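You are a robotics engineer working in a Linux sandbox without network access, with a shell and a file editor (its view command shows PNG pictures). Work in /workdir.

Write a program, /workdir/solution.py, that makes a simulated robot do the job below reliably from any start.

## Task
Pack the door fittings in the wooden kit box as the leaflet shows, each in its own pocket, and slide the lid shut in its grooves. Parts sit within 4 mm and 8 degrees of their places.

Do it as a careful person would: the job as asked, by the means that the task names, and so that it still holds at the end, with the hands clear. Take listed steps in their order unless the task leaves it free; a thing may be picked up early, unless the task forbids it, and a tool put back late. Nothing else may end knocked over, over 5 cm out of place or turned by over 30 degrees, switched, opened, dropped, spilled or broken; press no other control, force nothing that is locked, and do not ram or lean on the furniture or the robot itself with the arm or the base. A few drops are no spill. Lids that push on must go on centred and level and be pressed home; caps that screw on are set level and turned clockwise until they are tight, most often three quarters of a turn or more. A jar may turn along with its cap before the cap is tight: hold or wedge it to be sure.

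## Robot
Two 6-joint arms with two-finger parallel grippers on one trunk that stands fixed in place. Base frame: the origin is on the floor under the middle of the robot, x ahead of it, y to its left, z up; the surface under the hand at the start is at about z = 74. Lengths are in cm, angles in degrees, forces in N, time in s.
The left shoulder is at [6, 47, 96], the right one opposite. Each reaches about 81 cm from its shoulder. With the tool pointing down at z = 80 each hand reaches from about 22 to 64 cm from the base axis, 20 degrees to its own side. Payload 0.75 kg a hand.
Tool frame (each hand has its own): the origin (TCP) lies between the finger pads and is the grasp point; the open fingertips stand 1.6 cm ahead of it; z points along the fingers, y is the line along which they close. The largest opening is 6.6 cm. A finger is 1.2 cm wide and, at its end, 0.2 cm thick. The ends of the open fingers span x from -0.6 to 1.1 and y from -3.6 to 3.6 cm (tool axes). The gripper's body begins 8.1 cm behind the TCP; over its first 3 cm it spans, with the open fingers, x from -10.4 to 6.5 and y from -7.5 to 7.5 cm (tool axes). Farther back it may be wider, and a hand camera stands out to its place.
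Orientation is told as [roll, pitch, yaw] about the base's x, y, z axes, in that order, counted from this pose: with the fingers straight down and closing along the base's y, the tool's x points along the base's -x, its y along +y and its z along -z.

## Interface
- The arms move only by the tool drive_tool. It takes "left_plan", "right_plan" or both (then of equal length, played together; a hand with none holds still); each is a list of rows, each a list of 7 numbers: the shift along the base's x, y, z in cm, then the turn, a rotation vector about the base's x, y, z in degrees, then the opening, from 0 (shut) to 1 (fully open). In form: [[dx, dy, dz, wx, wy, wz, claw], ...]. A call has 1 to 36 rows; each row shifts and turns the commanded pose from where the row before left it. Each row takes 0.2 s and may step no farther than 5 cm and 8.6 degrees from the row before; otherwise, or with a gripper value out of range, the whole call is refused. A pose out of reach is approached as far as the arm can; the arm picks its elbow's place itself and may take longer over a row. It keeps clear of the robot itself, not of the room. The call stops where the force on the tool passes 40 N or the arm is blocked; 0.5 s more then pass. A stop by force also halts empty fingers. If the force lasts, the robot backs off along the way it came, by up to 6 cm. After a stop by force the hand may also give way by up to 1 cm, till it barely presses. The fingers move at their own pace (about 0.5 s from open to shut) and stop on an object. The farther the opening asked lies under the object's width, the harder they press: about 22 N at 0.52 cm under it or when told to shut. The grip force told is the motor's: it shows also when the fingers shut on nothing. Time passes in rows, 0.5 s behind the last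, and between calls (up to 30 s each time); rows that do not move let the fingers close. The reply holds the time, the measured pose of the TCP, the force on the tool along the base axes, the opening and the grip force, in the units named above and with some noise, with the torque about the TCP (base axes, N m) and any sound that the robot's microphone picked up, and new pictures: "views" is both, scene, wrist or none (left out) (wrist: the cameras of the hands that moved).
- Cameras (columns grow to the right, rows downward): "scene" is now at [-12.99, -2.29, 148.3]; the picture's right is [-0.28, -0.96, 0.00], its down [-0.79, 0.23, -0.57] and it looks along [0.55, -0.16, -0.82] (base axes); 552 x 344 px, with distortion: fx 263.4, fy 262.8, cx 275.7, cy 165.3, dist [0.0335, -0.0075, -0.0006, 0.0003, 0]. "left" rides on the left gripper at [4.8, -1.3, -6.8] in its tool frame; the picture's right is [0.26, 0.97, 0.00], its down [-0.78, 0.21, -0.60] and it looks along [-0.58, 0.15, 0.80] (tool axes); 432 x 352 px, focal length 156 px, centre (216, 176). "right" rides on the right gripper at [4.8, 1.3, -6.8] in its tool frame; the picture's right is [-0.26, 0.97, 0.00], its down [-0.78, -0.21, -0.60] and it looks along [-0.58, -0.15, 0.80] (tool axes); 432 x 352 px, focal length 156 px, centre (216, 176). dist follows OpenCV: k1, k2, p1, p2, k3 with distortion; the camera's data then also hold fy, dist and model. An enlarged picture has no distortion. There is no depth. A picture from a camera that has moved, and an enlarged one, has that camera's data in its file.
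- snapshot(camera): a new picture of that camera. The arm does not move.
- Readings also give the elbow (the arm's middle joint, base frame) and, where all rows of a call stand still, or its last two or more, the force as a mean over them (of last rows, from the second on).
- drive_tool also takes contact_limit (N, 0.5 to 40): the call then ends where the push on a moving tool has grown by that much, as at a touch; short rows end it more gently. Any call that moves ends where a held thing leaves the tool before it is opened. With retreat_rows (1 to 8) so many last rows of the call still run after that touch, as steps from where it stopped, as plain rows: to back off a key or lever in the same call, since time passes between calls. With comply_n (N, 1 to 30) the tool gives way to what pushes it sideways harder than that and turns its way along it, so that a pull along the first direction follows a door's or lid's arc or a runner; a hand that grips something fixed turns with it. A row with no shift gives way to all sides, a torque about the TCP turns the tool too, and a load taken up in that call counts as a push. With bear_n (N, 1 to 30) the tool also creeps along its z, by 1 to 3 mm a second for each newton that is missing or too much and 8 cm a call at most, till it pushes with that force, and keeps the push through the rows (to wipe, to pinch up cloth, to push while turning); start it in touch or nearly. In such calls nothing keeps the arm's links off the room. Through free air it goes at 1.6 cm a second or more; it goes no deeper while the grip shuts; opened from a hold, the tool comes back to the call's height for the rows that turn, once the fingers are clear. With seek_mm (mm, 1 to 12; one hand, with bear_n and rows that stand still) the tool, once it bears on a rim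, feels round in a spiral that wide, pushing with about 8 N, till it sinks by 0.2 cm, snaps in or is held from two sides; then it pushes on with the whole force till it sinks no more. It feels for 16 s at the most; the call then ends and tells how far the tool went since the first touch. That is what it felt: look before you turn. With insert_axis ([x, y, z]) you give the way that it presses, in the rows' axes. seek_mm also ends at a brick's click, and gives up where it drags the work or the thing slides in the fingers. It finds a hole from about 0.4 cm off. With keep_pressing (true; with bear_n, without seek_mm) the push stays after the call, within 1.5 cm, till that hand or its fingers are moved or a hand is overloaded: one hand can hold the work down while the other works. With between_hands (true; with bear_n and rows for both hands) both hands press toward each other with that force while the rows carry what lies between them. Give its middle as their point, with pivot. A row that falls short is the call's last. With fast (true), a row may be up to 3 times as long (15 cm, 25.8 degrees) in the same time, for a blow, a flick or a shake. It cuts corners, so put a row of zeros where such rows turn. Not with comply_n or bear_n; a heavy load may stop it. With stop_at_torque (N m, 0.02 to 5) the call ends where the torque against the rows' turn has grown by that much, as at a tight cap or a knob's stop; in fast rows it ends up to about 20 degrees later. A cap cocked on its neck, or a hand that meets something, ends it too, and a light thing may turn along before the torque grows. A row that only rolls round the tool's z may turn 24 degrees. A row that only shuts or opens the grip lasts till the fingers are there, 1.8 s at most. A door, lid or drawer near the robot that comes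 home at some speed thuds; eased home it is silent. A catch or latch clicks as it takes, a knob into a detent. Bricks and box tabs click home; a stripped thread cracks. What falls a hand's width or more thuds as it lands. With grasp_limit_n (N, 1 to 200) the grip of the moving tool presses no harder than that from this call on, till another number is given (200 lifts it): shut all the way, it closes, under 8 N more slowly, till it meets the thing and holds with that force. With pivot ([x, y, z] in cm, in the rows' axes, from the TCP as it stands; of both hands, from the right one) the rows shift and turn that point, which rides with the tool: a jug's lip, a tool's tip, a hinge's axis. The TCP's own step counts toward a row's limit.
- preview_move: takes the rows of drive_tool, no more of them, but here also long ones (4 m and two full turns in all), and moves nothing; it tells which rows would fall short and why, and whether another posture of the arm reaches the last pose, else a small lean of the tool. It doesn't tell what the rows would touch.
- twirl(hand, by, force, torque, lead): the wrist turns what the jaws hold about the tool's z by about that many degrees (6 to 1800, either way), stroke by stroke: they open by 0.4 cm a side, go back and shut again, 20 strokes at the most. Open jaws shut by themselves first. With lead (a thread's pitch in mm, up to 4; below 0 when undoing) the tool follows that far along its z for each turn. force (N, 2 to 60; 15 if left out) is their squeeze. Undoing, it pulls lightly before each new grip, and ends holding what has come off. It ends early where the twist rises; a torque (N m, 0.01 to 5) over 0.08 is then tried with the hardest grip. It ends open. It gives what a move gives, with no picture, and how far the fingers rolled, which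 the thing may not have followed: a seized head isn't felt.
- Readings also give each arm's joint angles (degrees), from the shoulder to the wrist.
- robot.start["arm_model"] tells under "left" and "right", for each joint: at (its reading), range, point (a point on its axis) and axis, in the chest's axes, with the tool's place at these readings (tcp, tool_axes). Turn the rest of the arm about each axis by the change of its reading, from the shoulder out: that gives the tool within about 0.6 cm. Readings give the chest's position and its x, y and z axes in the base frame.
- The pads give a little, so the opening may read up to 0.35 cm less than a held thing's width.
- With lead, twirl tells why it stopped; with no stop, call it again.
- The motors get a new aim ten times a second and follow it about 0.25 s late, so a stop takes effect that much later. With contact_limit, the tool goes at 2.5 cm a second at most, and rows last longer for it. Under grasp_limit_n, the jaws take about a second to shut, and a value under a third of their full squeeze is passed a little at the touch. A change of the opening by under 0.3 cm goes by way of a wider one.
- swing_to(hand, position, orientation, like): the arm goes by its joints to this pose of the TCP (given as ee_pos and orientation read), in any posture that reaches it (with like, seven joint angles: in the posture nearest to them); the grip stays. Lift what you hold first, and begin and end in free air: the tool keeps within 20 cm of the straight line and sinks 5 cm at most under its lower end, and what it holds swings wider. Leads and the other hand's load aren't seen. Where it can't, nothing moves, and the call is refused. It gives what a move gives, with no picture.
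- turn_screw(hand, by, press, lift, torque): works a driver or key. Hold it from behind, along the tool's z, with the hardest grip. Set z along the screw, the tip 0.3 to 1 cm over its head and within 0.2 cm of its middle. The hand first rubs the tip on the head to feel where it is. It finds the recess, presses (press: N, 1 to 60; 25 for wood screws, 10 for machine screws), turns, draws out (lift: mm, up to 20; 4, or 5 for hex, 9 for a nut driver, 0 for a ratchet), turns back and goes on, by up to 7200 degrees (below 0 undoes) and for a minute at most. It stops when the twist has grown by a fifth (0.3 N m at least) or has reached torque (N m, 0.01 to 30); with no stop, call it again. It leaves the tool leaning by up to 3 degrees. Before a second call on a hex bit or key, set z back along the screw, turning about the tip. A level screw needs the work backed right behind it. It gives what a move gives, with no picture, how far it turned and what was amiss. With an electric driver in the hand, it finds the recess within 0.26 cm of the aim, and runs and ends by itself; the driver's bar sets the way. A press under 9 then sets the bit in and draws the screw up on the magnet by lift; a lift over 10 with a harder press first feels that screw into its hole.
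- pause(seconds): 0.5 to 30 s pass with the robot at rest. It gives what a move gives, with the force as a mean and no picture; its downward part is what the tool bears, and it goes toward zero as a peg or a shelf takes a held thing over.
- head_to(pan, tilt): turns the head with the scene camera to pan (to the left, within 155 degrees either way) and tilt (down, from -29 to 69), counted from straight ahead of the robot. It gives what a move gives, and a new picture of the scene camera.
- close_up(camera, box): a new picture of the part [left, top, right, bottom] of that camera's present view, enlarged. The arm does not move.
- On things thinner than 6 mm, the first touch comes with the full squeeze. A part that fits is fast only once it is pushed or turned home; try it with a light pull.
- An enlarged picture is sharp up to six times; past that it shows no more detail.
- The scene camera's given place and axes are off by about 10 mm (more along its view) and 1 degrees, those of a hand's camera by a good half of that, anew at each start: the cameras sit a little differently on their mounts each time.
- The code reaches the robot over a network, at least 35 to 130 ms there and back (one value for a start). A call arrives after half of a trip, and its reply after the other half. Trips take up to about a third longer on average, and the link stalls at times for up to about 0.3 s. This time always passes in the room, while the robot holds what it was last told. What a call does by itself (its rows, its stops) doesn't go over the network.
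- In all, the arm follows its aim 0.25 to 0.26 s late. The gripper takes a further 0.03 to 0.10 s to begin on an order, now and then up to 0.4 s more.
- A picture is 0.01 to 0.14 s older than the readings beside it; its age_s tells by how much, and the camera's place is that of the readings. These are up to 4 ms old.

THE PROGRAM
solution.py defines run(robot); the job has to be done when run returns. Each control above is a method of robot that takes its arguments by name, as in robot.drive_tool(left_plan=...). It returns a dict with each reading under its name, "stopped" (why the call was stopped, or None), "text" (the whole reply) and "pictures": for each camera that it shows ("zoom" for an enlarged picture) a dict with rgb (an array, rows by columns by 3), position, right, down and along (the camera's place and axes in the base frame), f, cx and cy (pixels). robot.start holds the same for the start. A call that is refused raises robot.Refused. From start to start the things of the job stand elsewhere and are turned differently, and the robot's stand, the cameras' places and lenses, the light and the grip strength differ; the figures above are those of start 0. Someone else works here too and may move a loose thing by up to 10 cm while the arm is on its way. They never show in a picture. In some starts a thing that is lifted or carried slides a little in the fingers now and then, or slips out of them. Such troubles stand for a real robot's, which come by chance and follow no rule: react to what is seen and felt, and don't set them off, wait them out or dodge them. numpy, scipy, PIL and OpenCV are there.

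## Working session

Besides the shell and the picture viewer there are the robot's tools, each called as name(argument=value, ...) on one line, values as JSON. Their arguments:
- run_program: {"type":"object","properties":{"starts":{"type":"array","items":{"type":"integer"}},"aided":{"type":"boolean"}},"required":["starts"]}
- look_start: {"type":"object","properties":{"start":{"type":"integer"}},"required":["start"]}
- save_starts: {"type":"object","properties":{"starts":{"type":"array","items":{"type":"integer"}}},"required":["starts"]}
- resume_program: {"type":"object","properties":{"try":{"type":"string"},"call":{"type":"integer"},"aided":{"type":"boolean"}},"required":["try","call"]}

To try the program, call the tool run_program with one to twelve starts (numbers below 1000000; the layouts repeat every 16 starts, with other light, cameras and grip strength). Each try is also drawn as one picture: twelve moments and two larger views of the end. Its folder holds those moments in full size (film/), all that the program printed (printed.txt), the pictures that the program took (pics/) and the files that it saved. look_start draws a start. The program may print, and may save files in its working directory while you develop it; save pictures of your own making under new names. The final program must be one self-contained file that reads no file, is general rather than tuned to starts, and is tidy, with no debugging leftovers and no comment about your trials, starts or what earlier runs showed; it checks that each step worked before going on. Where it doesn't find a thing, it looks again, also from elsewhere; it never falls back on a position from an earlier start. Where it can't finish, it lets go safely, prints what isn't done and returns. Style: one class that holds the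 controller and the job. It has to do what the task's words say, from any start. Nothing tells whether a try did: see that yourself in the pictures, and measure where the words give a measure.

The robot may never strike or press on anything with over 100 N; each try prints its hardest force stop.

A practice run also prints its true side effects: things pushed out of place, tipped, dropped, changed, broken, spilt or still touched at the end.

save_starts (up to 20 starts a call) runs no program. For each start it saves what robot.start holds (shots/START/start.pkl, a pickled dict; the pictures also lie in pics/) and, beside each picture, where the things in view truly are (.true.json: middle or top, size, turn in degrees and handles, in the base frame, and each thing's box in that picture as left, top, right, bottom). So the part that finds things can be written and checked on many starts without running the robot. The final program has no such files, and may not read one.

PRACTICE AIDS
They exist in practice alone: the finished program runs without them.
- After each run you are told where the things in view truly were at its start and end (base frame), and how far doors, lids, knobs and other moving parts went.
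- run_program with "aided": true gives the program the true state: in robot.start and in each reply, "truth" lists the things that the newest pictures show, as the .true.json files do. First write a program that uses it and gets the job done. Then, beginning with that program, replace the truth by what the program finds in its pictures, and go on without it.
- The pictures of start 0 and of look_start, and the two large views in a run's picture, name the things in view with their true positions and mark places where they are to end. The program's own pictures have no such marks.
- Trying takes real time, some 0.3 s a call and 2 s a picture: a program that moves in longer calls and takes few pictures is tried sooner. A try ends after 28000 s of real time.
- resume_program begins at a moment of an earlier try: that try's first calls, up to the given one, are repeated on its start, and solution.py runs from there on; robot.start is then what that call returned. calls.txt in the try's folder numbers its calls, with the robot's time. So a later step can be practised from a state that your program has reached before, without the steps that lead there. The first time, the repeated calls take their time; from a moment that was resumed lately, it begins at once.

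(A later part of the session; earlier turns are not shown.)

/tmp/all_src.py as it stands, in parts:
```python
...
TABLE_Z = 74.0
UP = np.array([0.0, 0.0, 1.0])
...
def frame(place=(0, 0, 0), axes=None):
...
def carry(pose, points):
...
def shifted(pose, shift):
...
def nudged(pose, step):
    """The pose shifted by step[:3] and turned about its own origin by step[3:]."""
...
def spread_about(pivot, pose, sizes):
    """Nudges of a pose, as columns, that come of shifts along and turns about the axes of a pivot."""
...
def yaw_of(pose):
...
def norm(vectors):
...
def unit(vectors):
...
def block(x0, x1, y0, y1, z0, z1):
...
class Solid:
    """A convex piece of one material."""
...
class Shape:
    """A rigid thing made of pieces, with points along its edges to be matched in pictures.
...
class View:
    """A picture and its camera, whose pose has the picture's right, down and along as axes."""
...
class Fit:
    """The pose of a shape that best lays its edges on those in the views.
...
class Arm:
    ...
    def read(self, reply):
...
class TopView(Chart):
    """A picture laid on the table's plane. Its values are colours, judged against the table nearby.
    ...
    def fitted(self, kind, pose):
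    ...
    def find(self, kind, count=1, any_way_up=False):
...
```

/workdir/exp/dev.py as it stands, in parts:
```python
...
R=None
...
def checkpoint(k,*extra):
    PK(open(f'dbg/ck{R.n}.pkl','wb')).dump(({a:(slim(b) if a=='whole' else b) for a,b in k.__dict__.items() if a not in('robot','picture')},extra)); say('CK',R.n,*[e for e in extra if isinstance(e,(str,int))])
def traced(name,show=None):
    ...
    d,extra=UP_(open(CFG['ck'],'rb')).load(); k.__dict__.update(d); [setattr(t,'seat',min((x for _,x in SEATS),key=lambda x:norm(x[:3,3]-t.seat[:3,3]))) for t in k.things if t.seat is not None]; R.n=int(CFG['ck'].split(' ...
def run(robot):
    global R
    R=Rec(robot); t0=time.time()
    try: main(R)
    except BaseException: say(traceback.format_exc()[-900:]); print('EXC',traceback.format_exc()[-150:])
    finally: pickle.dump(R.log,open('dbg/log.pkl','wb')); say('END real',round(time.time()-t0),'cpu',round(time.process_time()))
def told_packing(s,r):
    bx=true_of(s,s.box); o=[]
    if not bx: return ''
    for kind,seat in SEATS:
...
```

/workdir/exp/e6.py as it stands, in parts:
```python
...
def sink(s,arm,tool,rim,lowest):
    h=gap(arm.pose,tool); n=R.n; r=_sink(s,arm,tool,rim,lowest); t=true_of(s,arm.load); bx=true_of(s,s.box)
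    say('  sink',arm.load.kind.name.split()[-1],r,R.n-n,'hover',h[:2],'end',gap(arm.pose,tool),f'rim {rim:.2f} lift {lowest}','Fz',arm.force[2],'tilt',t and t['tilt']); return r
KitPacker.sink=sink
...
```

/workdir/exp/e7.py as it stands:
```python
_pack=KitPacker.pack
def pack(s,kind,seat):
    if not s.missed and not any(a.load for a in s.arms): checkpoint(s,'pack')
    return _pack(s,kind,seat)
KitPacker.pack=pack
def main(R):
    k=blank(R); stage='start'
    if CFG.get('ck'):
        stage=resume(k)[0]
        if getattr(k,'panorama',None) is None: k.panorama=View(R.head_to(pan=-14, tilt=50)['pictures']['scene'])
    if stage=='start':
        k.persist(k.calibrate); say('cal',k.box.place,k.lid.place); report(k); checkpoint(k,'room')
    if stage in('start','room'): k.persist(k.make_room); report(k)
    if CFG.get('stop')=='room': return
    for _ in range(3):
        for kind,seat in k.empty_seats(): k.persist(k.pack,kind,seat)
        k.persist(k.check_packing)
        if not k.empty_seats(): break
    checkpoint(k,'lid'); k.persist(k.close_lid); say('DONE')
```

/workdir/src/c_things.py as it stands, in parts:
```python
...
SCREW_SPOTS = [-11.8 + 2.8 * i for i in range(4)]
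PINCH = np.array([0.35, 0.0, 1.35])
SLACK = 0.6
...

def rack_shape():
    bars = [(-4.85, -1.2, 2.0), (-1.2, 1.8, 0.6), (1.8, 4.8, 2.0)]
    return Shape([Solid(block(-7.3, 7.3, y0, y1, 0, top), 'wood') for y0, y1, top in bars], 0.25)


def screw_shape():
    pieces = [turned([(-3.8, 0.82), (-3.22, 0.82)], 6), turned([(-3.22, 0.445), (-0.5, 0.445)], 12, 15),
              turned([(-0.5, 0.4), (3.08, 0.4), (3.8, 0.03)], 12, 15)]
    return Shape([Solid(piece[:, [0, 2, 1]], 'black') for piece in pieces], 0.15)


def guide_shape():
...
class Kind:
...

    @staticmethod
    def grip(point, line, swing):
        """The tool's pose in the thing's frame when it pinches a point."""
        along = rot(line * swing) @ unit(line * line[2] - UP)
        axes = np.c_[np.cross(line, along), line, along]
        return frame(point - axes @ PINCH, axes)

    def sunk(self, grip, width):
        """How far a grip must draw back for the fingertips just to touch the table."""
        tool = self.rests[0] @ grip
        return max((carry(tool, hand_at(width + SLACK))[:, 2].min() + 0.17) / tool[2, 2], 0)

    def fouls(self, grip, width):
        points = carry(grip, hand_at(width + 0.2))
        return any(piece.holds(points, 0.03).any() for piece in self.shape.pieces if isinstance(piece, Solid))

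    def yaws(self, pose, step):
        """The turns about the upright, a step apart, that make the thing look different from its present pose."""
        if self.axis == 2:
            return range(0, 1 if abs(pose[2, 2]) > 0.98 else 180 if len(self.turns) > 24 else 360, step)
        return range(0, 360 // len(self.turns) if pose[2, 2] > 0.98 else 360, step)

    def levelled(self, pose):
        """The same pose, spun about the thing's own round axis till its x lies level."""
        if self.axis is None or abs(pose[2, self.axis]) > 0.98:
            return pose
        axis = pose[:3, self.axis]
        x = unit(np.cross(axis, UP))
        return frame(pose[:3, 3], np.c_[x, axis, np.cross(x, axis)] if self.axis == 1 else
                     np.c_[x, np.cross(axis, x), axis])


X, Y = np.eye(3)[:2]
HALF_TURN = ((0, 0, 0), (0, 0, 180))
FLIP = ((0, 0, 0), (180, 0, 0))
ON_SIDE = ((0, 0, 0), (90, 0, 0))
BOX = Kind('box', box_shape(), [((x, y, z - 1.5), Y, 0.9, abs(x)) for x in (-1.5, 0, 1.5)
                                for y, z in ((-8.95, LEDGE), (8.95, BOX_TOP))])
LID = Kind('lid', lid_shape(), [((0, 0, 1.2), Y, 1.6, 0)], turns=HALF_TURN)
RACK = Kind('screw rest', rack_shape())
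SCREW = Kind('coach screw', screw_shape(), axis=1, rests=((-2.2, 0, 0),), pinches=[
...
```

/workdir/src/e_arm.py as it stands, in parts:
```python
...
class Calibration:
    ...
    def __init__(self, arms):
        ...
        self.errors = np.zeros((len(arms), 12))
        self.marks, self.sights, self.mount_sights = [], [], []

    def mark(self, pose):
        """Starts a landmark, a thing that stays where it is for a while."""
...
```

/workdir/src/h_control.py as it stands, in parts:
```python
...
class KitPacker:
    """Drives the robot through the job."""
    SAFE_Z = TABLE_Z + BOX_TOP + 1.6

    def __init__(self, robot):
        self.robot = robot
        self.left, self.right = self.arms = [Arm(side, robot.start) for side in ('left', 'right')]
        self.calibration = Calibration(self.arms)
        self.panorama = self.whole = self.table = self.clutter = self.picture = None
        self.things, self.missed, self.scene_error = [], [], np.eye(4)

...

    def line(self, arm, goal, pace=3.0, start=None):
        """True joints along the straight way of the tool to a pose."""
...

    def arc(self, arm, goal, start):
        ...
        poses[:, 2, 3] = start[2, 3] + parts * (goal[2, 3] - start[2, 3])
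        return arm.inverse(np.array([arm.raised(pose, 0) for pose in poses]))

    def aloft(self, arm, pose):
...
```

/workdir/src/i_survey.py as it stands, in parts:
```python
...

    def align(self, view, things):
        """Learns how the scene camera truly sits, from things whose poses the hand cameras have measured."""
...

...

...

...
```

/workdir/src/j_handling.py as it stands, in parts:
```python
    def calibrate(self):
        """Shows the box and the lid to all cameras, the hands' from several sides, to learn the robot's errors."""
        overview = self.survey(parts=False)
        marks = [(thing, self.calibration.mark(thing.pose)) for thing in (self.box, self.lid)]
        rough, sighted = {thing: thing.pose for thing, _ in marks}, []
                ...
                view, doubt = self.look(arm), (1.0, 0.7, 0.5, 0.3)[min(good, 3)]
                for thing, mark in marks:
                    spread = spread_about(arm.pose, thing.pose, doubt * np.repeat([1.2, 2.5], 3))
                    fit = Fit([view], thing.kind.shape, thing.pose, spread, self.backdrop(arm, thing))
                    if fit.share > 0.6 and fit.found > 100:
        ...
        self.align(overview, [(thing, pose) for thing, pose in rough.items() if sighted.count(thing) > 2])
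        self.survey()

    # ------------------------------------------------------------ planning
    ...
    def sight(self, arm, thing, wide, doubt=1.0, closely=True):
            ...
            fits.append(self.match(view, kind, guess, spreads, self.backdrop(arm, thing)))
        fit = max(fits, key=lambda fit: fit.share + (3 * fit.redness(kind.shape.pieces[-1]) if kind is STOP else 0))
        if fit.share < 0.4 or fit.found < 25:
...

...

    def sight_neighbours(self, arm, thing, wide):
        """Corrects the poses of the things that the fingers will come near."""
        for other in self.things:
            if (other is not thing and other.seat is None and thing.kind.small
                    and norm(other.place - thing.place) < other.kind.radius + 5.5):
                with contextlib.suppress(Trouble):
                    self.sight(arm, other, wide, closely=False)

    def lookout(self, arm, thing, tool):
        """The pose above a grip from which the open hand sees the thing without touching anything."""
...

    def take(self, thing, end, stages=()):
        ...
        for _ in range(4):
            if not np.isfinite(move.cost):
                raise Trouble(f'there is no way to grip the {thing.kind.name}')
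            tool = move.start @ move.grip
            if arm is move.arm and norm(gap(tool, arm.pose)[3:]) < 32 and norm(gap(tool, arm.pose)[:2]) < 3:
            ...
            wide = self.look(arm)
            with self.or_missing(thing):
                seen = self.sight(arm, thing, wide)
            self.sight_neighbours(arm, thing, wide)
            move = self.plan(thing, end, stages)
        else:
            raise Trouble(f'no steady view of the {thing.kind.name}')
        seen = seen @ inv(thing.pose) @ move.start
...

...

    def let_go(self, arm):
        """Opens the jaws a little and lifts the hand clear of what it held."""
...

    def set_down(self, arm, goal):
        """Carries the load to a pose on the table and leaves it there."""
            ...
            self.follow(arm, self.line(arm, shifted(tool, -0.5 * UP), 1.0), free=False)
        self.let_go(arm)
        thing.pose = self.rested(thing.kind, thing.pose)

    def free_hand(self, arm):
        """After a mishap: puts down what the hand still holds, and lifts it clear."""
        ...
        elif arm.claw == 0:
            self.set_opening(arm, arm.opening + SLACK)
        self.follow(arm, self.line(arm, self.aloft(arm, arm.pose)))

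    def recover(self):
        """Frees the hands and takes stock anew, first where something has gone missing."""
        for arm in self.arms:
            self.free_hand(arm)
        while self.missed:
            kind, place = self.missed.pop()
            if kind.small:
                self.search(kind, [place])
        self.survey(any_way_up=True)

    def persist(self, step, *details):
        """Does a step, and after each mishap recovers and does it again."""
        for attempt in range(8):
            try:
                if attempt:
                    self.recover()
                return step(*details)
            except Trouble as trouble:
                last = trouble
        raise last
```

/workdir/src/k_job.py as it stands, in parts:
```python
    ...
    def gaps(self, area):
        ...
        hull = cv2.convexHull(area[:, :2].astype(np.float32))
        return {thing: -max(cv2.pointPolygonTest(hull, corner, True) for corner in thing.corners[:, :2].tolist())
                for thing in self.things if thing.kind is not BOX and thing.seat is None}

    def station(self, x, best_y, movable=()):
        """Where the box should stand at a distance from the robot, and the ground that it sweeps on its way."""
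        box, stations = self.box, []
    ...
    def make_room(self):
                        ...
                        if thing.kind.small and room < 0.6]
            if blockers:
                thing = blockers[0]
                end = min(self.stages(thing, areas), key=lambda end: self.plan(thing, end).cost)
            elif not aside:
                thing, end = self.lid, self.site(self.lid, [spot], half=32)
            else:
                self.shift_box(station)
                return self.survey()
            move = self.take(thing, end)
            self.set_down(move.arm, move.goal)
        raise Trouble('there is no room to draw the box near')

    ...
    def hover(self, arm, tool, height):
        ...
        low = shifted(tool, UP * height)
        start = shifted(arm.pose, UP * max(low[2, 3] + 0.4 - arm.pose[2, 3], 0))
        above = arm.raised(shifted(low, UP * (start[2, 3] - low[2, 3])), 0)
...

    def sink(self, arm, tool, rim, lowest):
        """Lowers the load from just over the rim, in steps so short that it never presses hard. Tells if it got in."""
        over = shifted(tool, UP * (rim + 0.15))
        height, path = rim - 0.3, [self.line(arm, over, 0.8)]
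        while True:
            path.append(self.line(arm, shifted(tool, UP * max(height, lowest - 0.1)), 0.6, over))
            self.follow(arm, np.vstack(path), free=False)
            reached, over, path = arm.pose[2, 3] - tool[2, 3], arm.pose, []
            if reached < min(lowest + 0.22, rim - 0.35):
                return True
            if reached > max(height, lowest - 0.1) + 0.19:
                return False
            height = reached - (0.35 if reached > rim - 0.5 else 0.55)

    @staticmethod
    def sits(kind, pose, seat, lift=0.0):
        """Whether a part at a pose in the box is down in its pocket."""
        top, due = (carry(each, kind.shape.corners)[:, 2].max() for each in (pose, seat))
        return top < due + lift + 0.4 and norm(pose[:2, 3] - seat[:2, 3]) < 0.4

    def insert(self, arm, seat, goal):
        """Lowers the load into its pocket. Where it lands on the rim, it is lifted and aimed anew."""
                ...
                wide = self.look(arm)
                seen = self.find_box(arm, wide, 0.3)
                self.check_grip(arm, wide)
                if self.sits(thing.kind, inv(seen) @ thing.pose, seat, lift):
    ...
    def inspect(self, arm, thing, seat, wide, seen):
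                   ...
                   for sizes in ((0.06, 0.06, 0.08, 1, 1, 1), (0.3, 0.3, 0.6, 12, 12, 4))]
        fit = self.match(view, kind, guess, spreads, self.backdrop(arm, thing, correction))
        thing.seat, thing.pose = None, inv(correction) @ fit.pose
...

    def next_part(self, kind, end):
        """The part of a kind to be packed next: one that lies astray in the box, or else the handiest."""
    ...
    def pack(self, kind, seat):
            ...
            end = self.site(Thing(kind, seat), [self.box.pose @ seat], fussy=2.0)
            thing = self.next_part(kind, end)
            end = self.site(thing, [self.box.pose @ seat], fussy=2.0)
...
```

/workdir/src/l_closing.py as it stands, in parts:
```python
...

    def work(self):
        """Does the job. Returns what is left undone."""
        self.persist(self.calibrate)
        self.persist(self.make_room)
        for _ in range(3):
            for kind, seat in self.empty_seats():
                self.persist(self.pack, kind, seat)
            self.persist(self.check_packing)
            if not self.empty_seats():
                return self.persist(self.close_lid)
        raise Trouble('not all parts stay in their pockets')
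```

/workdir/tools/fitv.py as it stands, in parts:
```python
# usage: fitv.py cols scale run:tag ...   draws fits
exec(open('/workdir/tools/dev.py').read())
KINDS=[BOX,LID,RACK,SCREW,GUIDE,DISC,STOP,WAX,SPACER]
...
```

```bash
cd /workdir; sed -n '82,97p;145,164p' runs/024_start2/out.txt | cut -c1-110; sed -n 163,167p runs/024_start6/out.txt | cut -c1-110
```

```text
[85 246]     fit 085_150_box 0.85 446 [ 0.03  0.01  0.02  0.28 -0.04  0.39]
[86 246]     fit 086_151_screw 0.57 56 [ 0.09 -0.03 -0.08 -0.04 -0.52  0.42]
[86 246]     fit 086_152_screw 0.74 73 [ 0.12  0.02 -0.17 -0.1   0.15  1.16]
[87 249]     fit 087_153_box 0.91 217 [ 0.05  0.04  0.    0.51 -0.22 -0.14]
[88 249]     fit 088_154_screw 0.70 44 [-0.03  0.01 -0.01 -0.   -0.41 -0.31]
[88 249]     fit 088_155_screw 0.44 34 [ 0.36 -0.21  0.46  0.17 11.64  5.5 ]
[90 254]     fit 090_156_box 0.89 224 [ 0.01 -0.02  0.03  0.42 -0.14  0.05]
[91 254]     fit 091_157_screw 0.68 49 [ 0.    0.01 -0.01  0.03  0.1  -0.14]
[91 254]     fit 091_158_screw 0.66 51 [ 0.15  0.06 -0.08  0.15  0.06 -0.34]
[94 258]     fit 094_159_box 0.86 146 [-0.02 -0.01  0.04  0.06  0.02 -0.11]
[95 258]     fit 095_160_screw 0.72 42 [ 0.01 -0.    0.   -0.01 -0.44 -0.16]
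[95 258]     fit 095_161_screw 0.71 42 [ 0.1   0.05 -0.08  0.01 -1.09 -0.66]
[97 262]     fit 097_162_box 0.83 404 [-0.05 -0.02  0.02  0.15  0.03  0.13]
[98 262]     fit 098_163_screw 0.61 51 [ 0.02  0.02  0.05 -0.01 -0.51  1.3 ]
[98 262]     fit 098_164_screw 0.72 76 [-0.25 -0.13  0.68  0.1   5.21  2.06]
[98 262]   inspect coach screw seated False TRUE [-0.14  0.13  0.  ] yaw 0 tilt 30
[154 394]     fit 154_252_box 0.85 363 [ 0.02  0.04 -0.01  0.33  0.09  0.07]
[155 394]     fit 155_253_screw 0.78 76 [ 0.02 -0.    0.03  0.05 -0.15  0.21]
[155 394]     fit 155_254_screw 0.76 69 [ 0.02 -0.07  0.15 -0.49  1.51  1.24]
[156 397]     fit 156_255_box 0.86 239 [ 0.06 -0.    0.01  0.3  -0.42  0.02]
[157 397]     fit 157_256_screw 0.72 61 [-0.01 -0.01  0.02 -0.07  0.29  0.17]
[157 397]     fit 157_257_screw 0.86 82 [-0.   -0.09  0.14 -0.47  1.86  1.38]
[159 401]     fit 159_258_box 0.83 225 [ 0.06  0.02  0.03  0.43 -2.41 -0.03]
[160 401]     fit 160_259_screw 0.68 61 [ 0.05  0.02  0.01 -0.03  0.14 -0.56]
[160 401]     fit 160_260_screw 0.70 64 [ 0.04  0.05 -0.03 -0.14  0.19 -1.33]
[162 406]     fit 162_261_box 0.84 231 [ 0.04 -0.01  0.07  0.29 -3.16 -0.  ]
[163 406]     fit 163_262_screw 0.59 55 [ 0.01  0.01 -0.01 -0.12  0.51 -0.27]
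[163 406]     fit 163_263_screw 0.66 60 [ 0.02  0.13 -0.22 -0.66  1.95  0.77]
[165 411]     fit 165_264_box 0.86 248 [ 0.02  0.    0.06  0.34 -3.15 -0.15]
[166 411]     fit 166_265_screw 0.56 45 [ 0.02 -0.    0.   -0.03  0.1   0.06]
[166 411]     fit 166_266_screw 0.63 51 [ 0.05  0.02  0.01 -1.69  5.29  2.97]
[168 415]     fit 168_267_box 0.42 121 [ 0.04  0.06 -0.17 -0.49 -1.53  0.37]
[169 415]     fit 169_268_screw 0.57 49 [-0.01 -0.01  0.01  0.15 -0.56  0.02]
[169 415]     fit 169_269_screw 0.70 58 [-0.1  -0.09  0.11 -1.51  4.54  2.83]
[171 420]     fit 171_270_box 0.21 61 [ 0.03 -0.05 -0.24 -0.45 -0.61  0.02]
[171 420] TROUBLE the box is not where it was in ['insert', 'aim_at', 'find_box', 'sight']
[159 376]     fit 159_234_screw 0.58 53 [0.04 0.   0.02 0.01 1.06 0.22]
[159 376]     fit 159_235_screw 0.69 62 [ 0.04 -0.05 -0.13 -0.01 -1.95  1.6 ]
[161 379]     fit 161_236_box 0.92 617 [-0.07 -0.03  0.04 -0.01  0.16 -0.02]
[162 379]     fit 162_237_screw 0.75 61 [ 0.2  -0.04  0.    0.    0.19  0.35]
[162 379]     fit 162_238_screw 0.69 52 [ 0.01 -0.08 -0.26  0.09  4.44  0.87]
```

```bash
cd /workdir; G=1.8 python3 tools/fitv.py 3 1.1 024_start2:098_163! 024_start2:098_163 024_start2:095_160 024_start6:162_237! 024_start6:162_237 024_start6:159_234
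```

```text
(no output)
```

View /tmp/a.png

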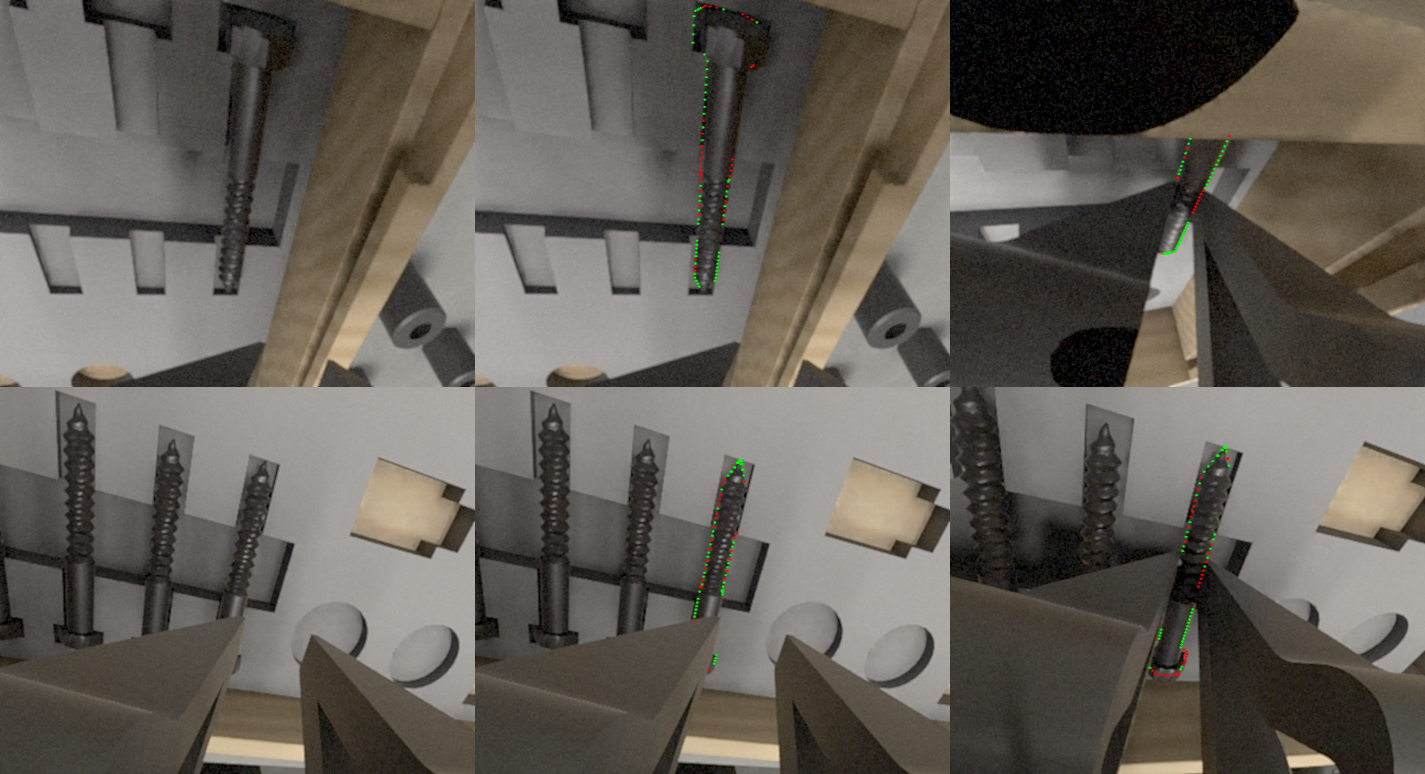

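```bash
cd /workdir; cat tools/ed.py; cat tools/findtest.py | head -30; cp -r src /workdir/exp/src_ctx6
python3 - <<'E'
exec(open('/workdir/tools/ed.py').read())
import inspect
E
```

```text
def sub(f,a,b,n=1):
    f='/workdir/'+f; s=open(f).read(); assert s.count(a)>=1,(f,a); open(f,'w').write(s.replace(a,b) if n==0 else s.replace(a,b,n))
def between(f,a,b,new):
    f='/workdir/'+f; s=open(f).read(); i=s.index(a); j=s.index(b,i) if b else len(s); open(f,'w').write(s[:i]+new+s[j:])
exec(open('/workdir/tools/tv.py').read().split("if __name__")[0])
KINDS=[BOX,LID,RACK,SCREW,GUIDE,DISC,STOP,WAX,SPACER]
kind_of=lambda t:[x for x in KINDS if x.name in t['name']][0]
ims=[]
for d in sys.argv[1:]:
    f=sorted(glob.glob(f'/workdir/runs/*_start{d}/dbg/over7.png'))[-1][:-4]
    v=over(f); t0=time.time()
    if os.path.exists(f[:-5]+'truth.pkl'): truth=pickle.load(open(f[:-5]+'truth.pkl','rb'))
    else: truth=[l[3]['truth'] for l in pickle.load(open(f[:-5]+'log.pkl','rb')) if l[1]=='head_to'][0]
    W=TopView(v,(15,-100),(90,55),.25); big=W.find(LID)+W.find(BOX)
    print(d,'big',[(b.kind.name,b.more) for b in big],round(time.time()-t0,1))
    tb=[t for t in truth if kind_of(t) is BOX][0]; Q=flat(*tb['centre'][:2],74,tb['yaw'])
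    b=big[1].pose; fit=Fit([v],BOX.shape,b,spread_about(v.pose,b,(1,1,1.5,1,1,1)))
    tl=[t for t in truth if kind_of(t) is LID][0]
    v=View(v.picture,Q@inv(fit.pose)@v.pose)
    W=TopView(v,(15,-100),(90,55),.25); big=W.find(LID)+W.find(BOX)+W.find(RACK)
    tab=Chart((15,-100),(90,55),.25,0); tab.values[:]=W.table
    T=TopView(v,(18,-68),(84,52),.15,tab)
    for b in big: T.explain(b.kind.shape,b.pose,b.kind is RACK)
    things=list(big)
    for k,n in ((WAX,1),(DISC,2),(STOP,2),(SPACER,4),(SCREW,4),(GUIDE,1)):
        g=T.find(k,n); things+=g
        if len(g)<n: print('  MISSING',k.name,T.debug)
    print('  time',round(time.time()-t0,1),'boxfit',round(fit.share,2))
    for th in things:
        c=[t for t in truth if kind_of(t) is th.kind]
        if c:
            t=min(c,key=lambda t:norm(np.array(t['centre'])-th.place)); e=th.place-t['centre']; ye=0 if th.kind.axis==2 else wrap(yaw_of(th.pose)-t['yaw'],360/len(th.kind.turns))
            if th.kind is SCREW: ye=wrap(heading(th.pose[:3,1])-90-t['yaw'])
            if norm(e[:2])>.6 or abs(ye)>8 or th.more[0]@[1,.6]<1.0 or (th.kind.radius<5 and abs(e[2])>.2) or '-v' in os.environ.get('V',''): print('   ',th.kind.name,th.place,e,int(ye),th.more)
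```

```bash
cd /workdir; python3 - <<'E'
exec(open('/workdir/tools/ed.py').read())
# --- rack with slots
between('src/c_things.py','def rack_shape():','def screw_shape():','''def rack_shape():
    """The screw rest: two bars with a slot for each screw, its head towards -y."""
    blocks = [(-7.3, 7.3, -4.85, 4.8, 0, 0.6), (-7.3, 7.3, -4.85, -4.05, 0.6, 2), (-7.3, 7.3, -4.05, -3.25, 0.6, 1.1),
              (-7.3, 7.3, -3.25, -1.2, 0.6, 1.54), (-7.3, 7.3, 1.8, 3.87, 0.6, 1.54), (-7.3, 7.3, 3.87, 4.8, 0.6, 2)]
    for half, y0, y1, floor in ((0.88, -4.05, -3.25, 1.1), (0.515, -3.25, -1.2, 1.54), (0.515, 1.8, 3.87, 1.54)):
        ribs = np.r_[-7.3, np.add.outer(RACK_SPOTS, (-half, half)).ravel(), 7.3].reshape(-1, 2)
        blocks += [(x0, x1, y0, y1, floor, 2) for x0, x1 in ribs]
    return Shape([Solid(block(*sizes), 'wood') for sizes in blocks], 0.25)


''')
sub('src/c_things.py',"PINCH = np","RACK_SPOTS = [-5.14 + 3.43 * i for i in range(4)]\nPINCH = np")
# --- calibration anew
sub('src/e_arm.py',"        self.marks, self.sights, self.mount_sights = [], [], []\n","        self.marks, self.sights, self.mount_sights = [], [], []\n        self.apply()\n")
sub('src/e_arm.py',"""tolist()
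        for arm, errors in zip""","""tolist()
        self.apply()

    def apply(self):
        for arm, errors in zip""")
sub('src/h_control.py',"        self.calibration = Calibration(self.arms)\n","")
sub('src/h_control.py',"self.panorama = self.whole = self.table = self.clutter = self.picture = None","self.panorama = self.whole = self.table = self.clutter = self.picture = self.stand = None")
sub('src/h_control.py',"self.things, self.missed, self.scene_error = [], [], np.eye(4)","self.things, self.missed, self.scene_error, self.mishaps = [], [], np.eye(4), 0")
sub('src/j_handling.py',"        overview = self.survey(parts=False)\n","        calibration, self.things, self.scene_error = Calibration(self.arms), [], np.eye(4)\n        overview = self.survey(parts=False)\n")
sub('src/j_handling.py',"self.calibration.","calibration.",0)
between('src/j_handling.py',"        for thing, mark in marks:\n            thing.pose = calibration.place(mark)\n        self.align","        self.survey()\n","""        rough = {thing: pose for thing, pose in rough.items() if sighted.count(thing) > 2}
        self.check_unmoved(rough)
        for thing, mark in marks:
            thing.pose = calibration.place(mark)
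        self.align(overview, rough.items())
""")
sub('src/i_survey.py',"    def align(self","""    def check_unmoved(self, poses):
        \"\"\"Makes sure that large things still have the poses in which the scene camera saw them.\"\"\"
        for thing, pose in poses.items():
            thing.pose = pose
        for thing, pose in poses.items():
            self.measure(self.watch(thing.corners), thing, (0.6, 0.6, 0.01, 0.01, 0.01, 2))
            if norm(thing.corners - carry(pose, thing.kind.shape.corners)).max() > 0.35:
                raise Trouble(f'the {thing.kind.name} has been moved')

    def align(self""")
# --- arc clearance, shove, park
sub('src/h_control.py',"        return arm.inverse(np.array([arm.raised(pose, 0) for pose in poses]))\n","        return arm.inverse(np.array([arm.raised(self.aloft(arm, pose), 0) for pose in poses]))\n")
sub('src/h_control.py',"    def line(self","""    def shove(self, arm, shift):
        \"\"\"Carries a move a little further. No joint is led anew, so that none turns back.\"\"\"
        stopped = self.send(arm, arm.inverse(shifted(arm.forward(arm.aim), shift)[None]))['stopped']
        if stopped:
            raise Trouble(stopped)

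    def line(self""")
# --- sight
between('src/j_handling.py',"    @staticmethod\n    def match(","        fit = max(fits","""    @staticmethod
    def match(view, kind, guess, spreads, others, lead=0.08):
        \"\"\"Fits a thing near a guess. A fit with a wider spread is believed only where it has a clear lead.\"\"\"
        best = None
        for spread in spreads:
            fit = Fit([view], kind.shape, guess, spread, others)
            if best is None or (fit.share > best.share + lead and fit.found > 0.8 * best.found):
                best = fit
            if best.share > 0.93 - lead:
                break
        return best

    def slot_of(self, thing):
        \"\"\"The pose of a screw in the slot of the screw rest in which it seems to lie, if there is one.\"\"\"
        for rack in self.things:
            if rack.kind is RACK and thing.kind is SCREW:
                for slot in (rack.pose @ frame((x, -0.15, 2.0)) for x in RACK_SPOTS):
                    if norm(slot[:3, 3] - thing.place) < 1.5 and abs(slot[:3, 1] @ thing.pose[:3, 1]) > 0.97:
                        return slot
        return None

    def sight(self, arm, thing, wide, doubt=1.0, closely=True):
        \"\"\"Finds a thing in the hand camera's view near where it is thought to be. Returns the pose seen.\"\"\"
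        kind, slot = thing.kind, self.slot_of(thing)
        closely &= kind.small
        view = self.look_closer(arm, wide, thing.place, 2.2 if kind is SCREW else 3) if closely else wide
        turn = 0.01 if len(kind.yaws(thing.pose, 15)) == 1 else 5 if kind.small else 1
        tilts = (2.5, 10) if kind.small and thing.corners[:, 2].min() > TABLE_Z + 0.3 else (0.5,)
        guesses, fits = [thing.pose], []
        if slot is not None:
            guesses, tilts, turn, doubt = [slot], (0.5,), 2, 0.4
        elif closely and kind in (SCREW, STOP):
            back = thing.pose[:3, 0] * (kind is STOP)
            guesses.append(nudged(thing.pose, np.r_[-back, 180 * (thing.pose[:3, 2] if kind is STOP else UP)]))
        for guess in guesses:
            spreads = [spread_about(frame(thing.place), guess,
                                    (0.5 * doubt, 0.5 * doubt, 0.17 + 0.04 * tilt, tilt, tilt, turn * doubt))
                       for tilt in tilts]
            fits.append(self.match(view, kind, guess, spreads, self.backdrop(arm, thing)))
""")
between('src/j_handling.py',"    def sight_neighbours","    def lookout","""    def sight_neighbours(self, arm, thing, wide):
        \"\"\"Corrects the poses of the loose things that the fingers will come near.\"\"\"
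        for other in sorted(self.things, key=lambda other: other.kind.small):
            if (other is not thing and other.seat is None and thing.kind.small and other.kind not in (BOX, LID)
                    and norm(other.place - thing.place) < other.kind.radius + 5.5):
                with contextlib.suppress(Trouble):
                    self.sight(arm, other, wide, closely=False)

""")
sub('src/j_handling.py',"""            with self.or_missing(thing):
                seen = self.sight(arm, thing, wide)
            self.sight_neighbours(arm, thing, wide)
""","""            self.sight_neighbours(arm, thing, wide)
            with self.or_missing(thing):
                seen = self.sight(arm, thing, wide)
""")
# --- let go
between('src/j_handling.py',"    def let_go","    def set_down","""    def let_go(self, arm, look=False):
        \"\"\"Opens the jaws a little and lifts the hand clear of what it held. For a look they then open wide.\"\"\"
        thing, arm.load = arm.load, None
        thing.pose = arm.pose @ arm.held
        self.set_opening(arm, arm.opening + SLACK + 0.15)
        self.rise(arm)
        if look:
            arm.claw = 1.0
            self.send(arm, np.array([arm.aim] * 2), look=True)

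    def rise(self, arm):
        \"\"\"Lifts the hand straight up, if need be in a second go.\"\"\"
        try:
            self.follow(arm, self.line(arm, self.aloft(arm, arm.pose)))
        except Trouble:
            self.follow(arm, self.line(arm, self.aloft(arm, arm.pose)))

""")
sub('src/j_handling.py',"""            self.set_opening(arm, arm.opening + SLACK)
        self.follow(arm, self.line(arm, self.aloft(arm, arm.pose)))
""","""            self.set_opening(arm, arm.opening + SLACK)
        self.rise(arm)
""")
sub('src/k_job.py',"""            self.let_go(arm)
            self.move_box""","""            self.let_go(arm, look=True)
            self.move_box""")
sub('src/k_job.py',"""                self.let_go(arm)
                wide""","""                self.let_go(arm, look=True)
                wide""")
# --- hover, sink
sub('src/k_job.py',"max(low[2, 3] + 0.4 - arm.pose[2, 3], 0)","max(low[2, 3] + 0.7 - arm.pose[2, 3], 0)")
between('src/k_job.py',"    def sink(","    @staticmethod\n    def sits","""    def sink(self, arm, tool, rim, lowest):
        \"\"\"Lowers the load from just over the rim, in steps so short that it never presses hard. Tells if it got in.\"\"\"
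        over = shifted(tool, UP * (rim + 0.15))
        path = [self.line(arm, over, 0.8), self.line(arm, shifted(over, -0.45 * UP), 0.6, over)]
        self.follow(arm, np.vstack(path), free=False)
        before, height = rim + 0.04, arm.pose[2, 3] - tool[2, 3]
        while before - height > 0.12 and height > lowest + 0.15:
            self.shove(arm, -UP * min(0.35 if height > rim - 0.25 else 0.6, height - lowest + 0.12))
            before, height = height, arm.pose[2, 3] - tool[2, 3]
        if arm.load.kind is SCREW and height < 0.52:
            self.rub_in(arm)
            height = arm.pose[2, 3] - tool[2, 3]
        return height < min(lowest + 0.3, rim - 0.4)

    def rub_in(self, arm):
        \"\"\"Slides a screw to and fro in its slot with a light push, so that its head drops into the pocket.\"\"\"
        along = unit((arm.pose @ arm.held)[:3, 1] * [1, 1, 0])
        poses = [arm.pose] + [shifted(arm.pose, way * along - 0.25 * UP) for way in (-0.35, 0.35, -0.05)]
        self.follow(arm, np.vstack([self.line(arm, b, 0.4, a) for a, b in zip(poses, poses[1:])]), free=False)

""")
sub('src/k_job.py',"seen = self.find_box(arm, wide, 0.3)\n                self.check_grip(arm, wide)","seen = self.find_box(arm, wide, 0.6)\n                self.check_grip(arm, wide)")
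sub('src/k_job.py',"        fit = self.match(view, kind, guess, spreads, self.backdrop(arm, thing, correction))","        fit = self.match(view, kind, guess, spreads, self.backdrop(arm, thing, correction),\n                         0.2 if kind is SCREW else 0.08)")
E
sed -n '/def make_room/,/there is no room/p' src/k_job.py | head -3
```

```text
    def make_room(self):
        """Moves the parts that are in the way, sets the lid aside and draws the box within reach of both arms."""
        for _ in range(10):
```

```bash
cd /workdir; python3 - <<'E'
exec(open('/workdir/tools/ed.py').read())
sub('src/h_control.py',"        self.panorama = self.whole = self.table = self.clutter = self.picture = self.stand = None\n","        self.panorama = self.whole = self.table = self.clutter = self.picture = None\n        self.stand = self.trouble = self.stuck = None\n")
sub('src/j_handling.py',"""            if not np.isfinite(move.cost):
                raise""","""            if not np.isfinite(move.cost):
                self.stuck = thing
                raise""")
sub('src/j_handling.py',"    def free_hand(self","""    def move_aside(self, thing, barred=()):
        \"\"\"Puts a part down elsewhere on the table, outside the barred areas.\"\"\"
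        ends = self.stages(thing, barred)
        if not ends:
            raise Trouble(f'there is no room for the {thing.kind.name}')
        move = self.take(thing, min(ends, key=lambda end: self.plan(thing, end).cost))
        self.set_down(move.arm, move.goal)

    def drag(self, thing):
        \"\"\"Draws a part a little way into the open, with the fingertips on top of it.\"\"\"
        ground, corners = self.ground(thing, thing.place), thing.corners
        own = Ground([thing], self.clutter.with_values(0 * self.clutter.values), thing.place, 5)
        top = frame((*thing.place[:2], own.grown[1][own.cells(thing.place)]))

        def crowding(way):
            heights = ground.grown[-1][ground.cells(corners + np.multiply.outer((0.4, 0.7, 1, 1.5), way)[:, None])]
            return np.maximum(heights - corners[:, 2].min(), 0).mean() + 0.01 * way[0]

        way = min(np.c_[circle(0, 0, 2.5, 12), np.zeros(12)], key=crowding)
        tools = np.array([frame(-axes @ (PINCH + 0.2 * UP), axes) for yaw in range(0, 360, 30)
                          for axes in (tool_axes(yaw, lean) for lean in (-35, -18, 0, 18, 35))])
        site = Site(self.arms, np.array([[top], [shifted(top, way)]]), tools, np.full(len(tools), -SLACK), ground)
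        costs = site.costs.sum(1)
        if not np.isfinite(costs.min()):
            raise Trouble(f'there is no way to touch the {thing.kind.name}')
        which, best = np.unravel_index(costs.argmin(), costs.shape)
        arm, tool = self.arms[which], top @ tools[best]
        self.park(self.other(arm))
        self.travel(arm, self.lookout(arm, thing, tool), opening=0.0)
        self.follow(arm, self.line(arm, shifted(tool, 0.3 * UP), 1.5))
        down = shifted(tool, -0.3 * UP)
        self.miss(thing, thing.place + way)
        self.follow(arm, np.vstack([self.line(arm, down, 0.6), self.line(arm, shifted(down, way), 0.6, down)]),
                    free=False)
        self.rise(arm)

    def free_up(self, thing):
        \"\"\"Makes room for the fingers round a part: takes a neighbour away, or else draws the part out.\"\"\"
        loose = [other for other in self.things if other is not thing and other.kind.small and other.seat is None]
        for distance, other in sorted(((norm(thing.corners[:, None] - other.corners).min(), other) for other in loose),
                                      key=lambda pair: pair[0]):
            if distance < 3 and np.isfinite(self.site(other, [other.pose]).costs.min()):
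                return self.move_aside(other, [thing.place + block(-6, 6, -6, 6, 0, 1)])
        return self.drag(thing)

    def free_hand(self""")
between('src/j_handling.py',"    def recover(self",None,'''    def recover(self):
        """Frees the hands and takes stock anew, first where something has gone missing."""
        for arm in self.arms:
            self.free_hand(arm)
        stuck, self.stuck = self.stuck, None
        if stuck in self.things and stuck.kind.small:
            self.free_up(stuck)
        while self.missed:
            kind, place = self.missed.pop()
            if kind.small:
                self.search(kind, [place])
        self.survey(any_way_up=True)
        self.trouble = None

    def persist(self, step, *details):
        """Does a step, and after each mishap recovers and does it again. Tells whether it was done."""
        for _ in range(min(8, self.MOST_MISHAPS - self.mishaps)):
            try:
                if self.trouble:
                    self.recover()
                step(*details)
                return True
            except (Trouble, self.robot.Refused) as trouble:
                self.trouble, self.mishaps = trouble, self.mishaps + 1
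        return False
''')
sub('src/h_control.py',"    SAFE_Z = TABLE_Z + BOX_TOP + 1.6\n","    SAFE_Z = TABLE_Z + BOX_TOP + 1.6\n    MOST_MISHAPS = 40\n")
between('src/k_job.py',"            if blockers:\n","        raise Trouble('there is no room to draw","""            if blockers:
                self.move_aside(blockers[0], areas)
            elif not aside:
                move = self.take(self.lid, self.site(self.lid, [spot], half=32))
                self.set_down(move.arm, move.goal)
            else:
                self.shift_box(station)
                self.stand = station
                return self.survey()
""")
between('src/k_job.py',"    def next_part(","            thing = self.next_part(kind, end)",'''    def astray(self):
        """The parts that lie in the box but not in their pockets."""
        return [thing for thing in self.things if thing.kind.small and thing.seat is None
                and (np.abs(carry(inv(self.box.pose), thing.place)[:2]) < (14.5, 9)).all()]

    def next_part(self, kind, end):
        """The part of a kind to be packed next: one that lies astray in the box, or else the handiest."""
        if not any(thing.kind is kind and thing.seat is None for thing in self.things):
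            self.search(kind)
        loose = [thing for thing in self.things if thing.kind is kind and thing.seat is None]
        if not loose:
            raise Trouble(f'a {kind.name} is not to be found')
        astray = [thing for thing in self.astray() if thing.kind is kind]
        return min(astray or loose, key=lambda thing: self.plan(thing, end).cost)

    def pack(self, kind, seat):
        """Puts one part in its pocket."""
        for _ in range(8):
            if any(thing.seat is seat for thing in self.things):
                return
            if (np.abs(gap(self.stand, self.box.pose)[[0, 1, 5]]) > (2.5, 4, 8)).any():
                self.make_room()
            for thing in self.astray():
                if thing.kind is not kind:
                    self.move_aside(thing)
            end = self.site(Thing(kind, seat), [self.box.pose @ seat], fussy=2.0)
''')
between('src/l_closing.py',"    def work(self",None,'''    def work(self):
        """Does the job. Tells whether it is done."""
        if self.persist(self.calibrate) and self.persist(self.make_room):
            for _ in range(3):
                for kind, seat in self.empty_seats():
                    self.persist(self.pack, kind, seat)
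                if self.persist(self.check_packing) and not self.empty_seats():
                    return self.persist(self.close_lid)
        return False

    def give_up(self):
        """Lets go of everything, takes the hands clear and tells what is not done."""
        for arm in self.arms:
            for step in (self.free_hand, self.park):
                with contextlib.suppress(Trouble, self.robot.Refused):
                    step(arm)
        undone = [f'a {kind.name} is not in its pocket' for kind, _ in self.empty_seats()] + ['the lid is not shut']
        print(f'Not done: {", ".join(undone)}. Last trouble: {self.trouble}.')
''')
open('/workdir/src/z_run.py','w').write('''

def run(robot):
    packer = KitPacker(robot)
    if packer.work():
        print('Done: all fittings are in their pockets and the lid is shut.')
    else:
        packer.give_up()
''')
# dev
s=open('exp/e6.py').read().split('def main')[0]
s=s.replace("f'rim {rim:.2f} lift {lowest}'","f'rim {rim:.2f} lift {lowest}',[round(l[3][arm.side+'_ee_pos'][2]-R.last[arm.side+'_ee_pos'][2],2) for l in R.log[n-R.n:-1]] if R.n>n+1 else []")
open('exp/dev.py','a').write(s+'''
traced('drag',lambda s,r,th:f"{th.kind.name} {th.place}")
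traced('free_up',lambda s,r,th:f"{th.kind.name} {th.place}")
traced('recover',lambda s,r:report(s) or '')
''')
open('exp/e7.py','w').write('''_pack=KitPacker.pack
def pack(s,kind,seat):
    if not s.missed and not any(a.load for a in s.arms): checkpoint(s,'pack')
    return _pack(s,kind,seat)
KitPacker.pack=pack
_cl=KitPacker.close_lid
def close_lid(s):
    if not s.missed and not any(a.load for a in s.arms): checkpoint(s,'lid')
    return _cl(s)
KitPacker.close_lid=close_lid
_mr=KitPacker.make_room
def make_room(s):
    if s.stand is None and not s.missed and not any(a.load for a in s.arms): report(s); checkpoint(s,'room')
    return _mr(s)
KitPacker.make_room=make_room
def main(R):
    k=blank(R)
    if CFG.get('ck'):
        k.stand=k.trouble=k.stuck=None; k.mishaps=0
        stage=resume(k)[0]; k.trouble=None
        k.calibrate=lambda:None
        if stage!='room': 
            k.stand=k.box.pose if k.stand is None else k.stand
            first=[1]; mr=k.make_room
            k.make_room=lambda:first.pop() if first else mr()
    if k.work(): say('DONE')
    else: k.give_up(); say('GAVE UP')
''')
sub('exp/dev.py',"if a not in('robot','picture')}","if a not in('robot','picture','trouble','calibrate','make_room')}")
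E
cat tools/build.py; python3 tools/build.py exp/dev.py exp/e7.py; python3 -c "import ast;ast.parse(open('solution.py').read())"; python3 -m pyflakes solution.py 2>&1 | head -5; cat tools/ck.py | head -20
```

```text
# build.py [extra dev file ...] -> solution.py
import sys,glob
parts=[open(f).read() for f in sorted(glob.glob('/workdir/src/[a-z]_*.py'))]+['\n\n'+open(f).read() for f in sys.argv[1:]]
s=''.join(parts); compile(s,'solution.py','exec'); open('/workdir/solution.py','w').write(s); print(s.count('\n'),'lines')
2389 lines
python3.13: No module named pyflakes
__name__='x'
exec(open('/workdir/tools/fitv.py').read())
import io
class UP_(pickle.Unpickler):
    def persistent_load(s,p): return KINDS[p[1]] if p[0]=='k' else globals()[p[1]]
def loadck(f):
    d,e=UP_(open(f,'rb')).load(); k=KitPacker.__new__(KitPacker); k.__dict__.update(d); return k
def topimg(f,x0=12,x1=85,y0=-105,y1=50,c=.125,z=74):
    p,pose=pickle.load(open(f[:-4]+'.pkl','rb')); p['rgb']=cv2.imread(f)[:,:,::-1]; v=View(p,pose)
    X_,Y_=np.meshgrid(np.arange(x1,x0,-c),np.arange(y1,y0,-c),indexing='ij'); P=np.dstack([X_,Y_,0*X_+z])
    return (255*(v.sample(v.project(P),v.rgb)[:,:,::-1]/255)**.7).astype(np.uint8),P
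if __name__=='x' and len(sys.argv)>1:
    k=loadck('runs/014_start6/dbg/ck30.pkl'); O=sorted(glob.glob('runs/014_start6/dbg/over*.png'),key=lambda f:int(f.split('over')[1][:-4]))
    a,P=topimg(O[1]); b,_=topimg(O[2]); m=k.clutter.at(P)>75; a=a.copy()
    cv2.drawContours(a,cv2.findContours(m.astype(np.uint8),cv2.RETR_LIST,cv2.CHAIN_APPROX_NONE)[0],-1,(0,0,255),1)
    cv2.drawContours(a,cv2.findContours((k.table.at(P)>0).astype(np.uint8),cv2.RETR_LIST,cv2.CHAIN_APPROX_NONE)[0],-1,(0,255,0),1)
    mont([a,b],1)
```

```bash
cd /workdir; cat > /tmp/r.py <<'E'
exec(open('/workdir/tools/dev.py').read())
seen=set()
for f in sorted(glob.glob('runs/*_start*/dbg/over7.png'))[::-1]:
    n=f.split('start')[1].split('/')[0]
    if n in seen: continue
    seen.add(n); p,pose=pickle.load(open(f[:-4]+'.pkl','rb')); p['rgb']=cv2.imread(f)[:,:,::-1]; v=View(p,pose)
    W=TopView(v,(8,-125),(90,58),.25); W.find(LID); W.find(BOX); t=time.time(); r=W.find(RACK)
    print(n,[(x.place,round(yaw_of(x.pose)),[round(W.fitted(RACK,x.pose@q)[1],2) for q in LID.turns]) for x in r],round(time.time()-t,1))
E
python3 /tmp/r.py
```

```text
6 [(array([47.2 , 25.93, 74.  ]), -90, [np.float64(0.51), np.float64(0.17)])] 1.9
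4 [(array([55.14, 24.16, 74.  ]), -90, [np.float64(0.97), np.float64(0.69)])] 2.1
2 [(array([59.88, 16.35, 74.  ]), -89, [np.float64(0.96), np.float64(0.68)])] 2.6
1 [(array([52.48, 22.87, 74.  ]), -90, [np.float64(0.98), np.float64(0.8)])] 2.2
0 [(array([54.86, 22.53, 74.  ]), -98, [np.float64(0.99), np.float64(0.66)])] 1.8
9 [(array([53.28, 34.97, 74.  ]), -92, [np.float64(0.95), np.float64(0.7)])] 1.8
12 [(array([59.72, 17.04, 74.  ]), -73, [np.float64(0.98), np.float64(0.79)])] 1.7
5 [(array([47.9, 22.1, 74. ]), -77, [np.float64(0.85), np.float64(0.65)])] 2.3
11 [(array([55.67, 33.54, 74.  ]), -90, [np.float64(0.99), np.float64(0.69)])] 1.8
7 [(array([53.85, 32.69, 74.  ]), -90, [np.float64(0.98), np.float64(0.7)])] 1.8
```

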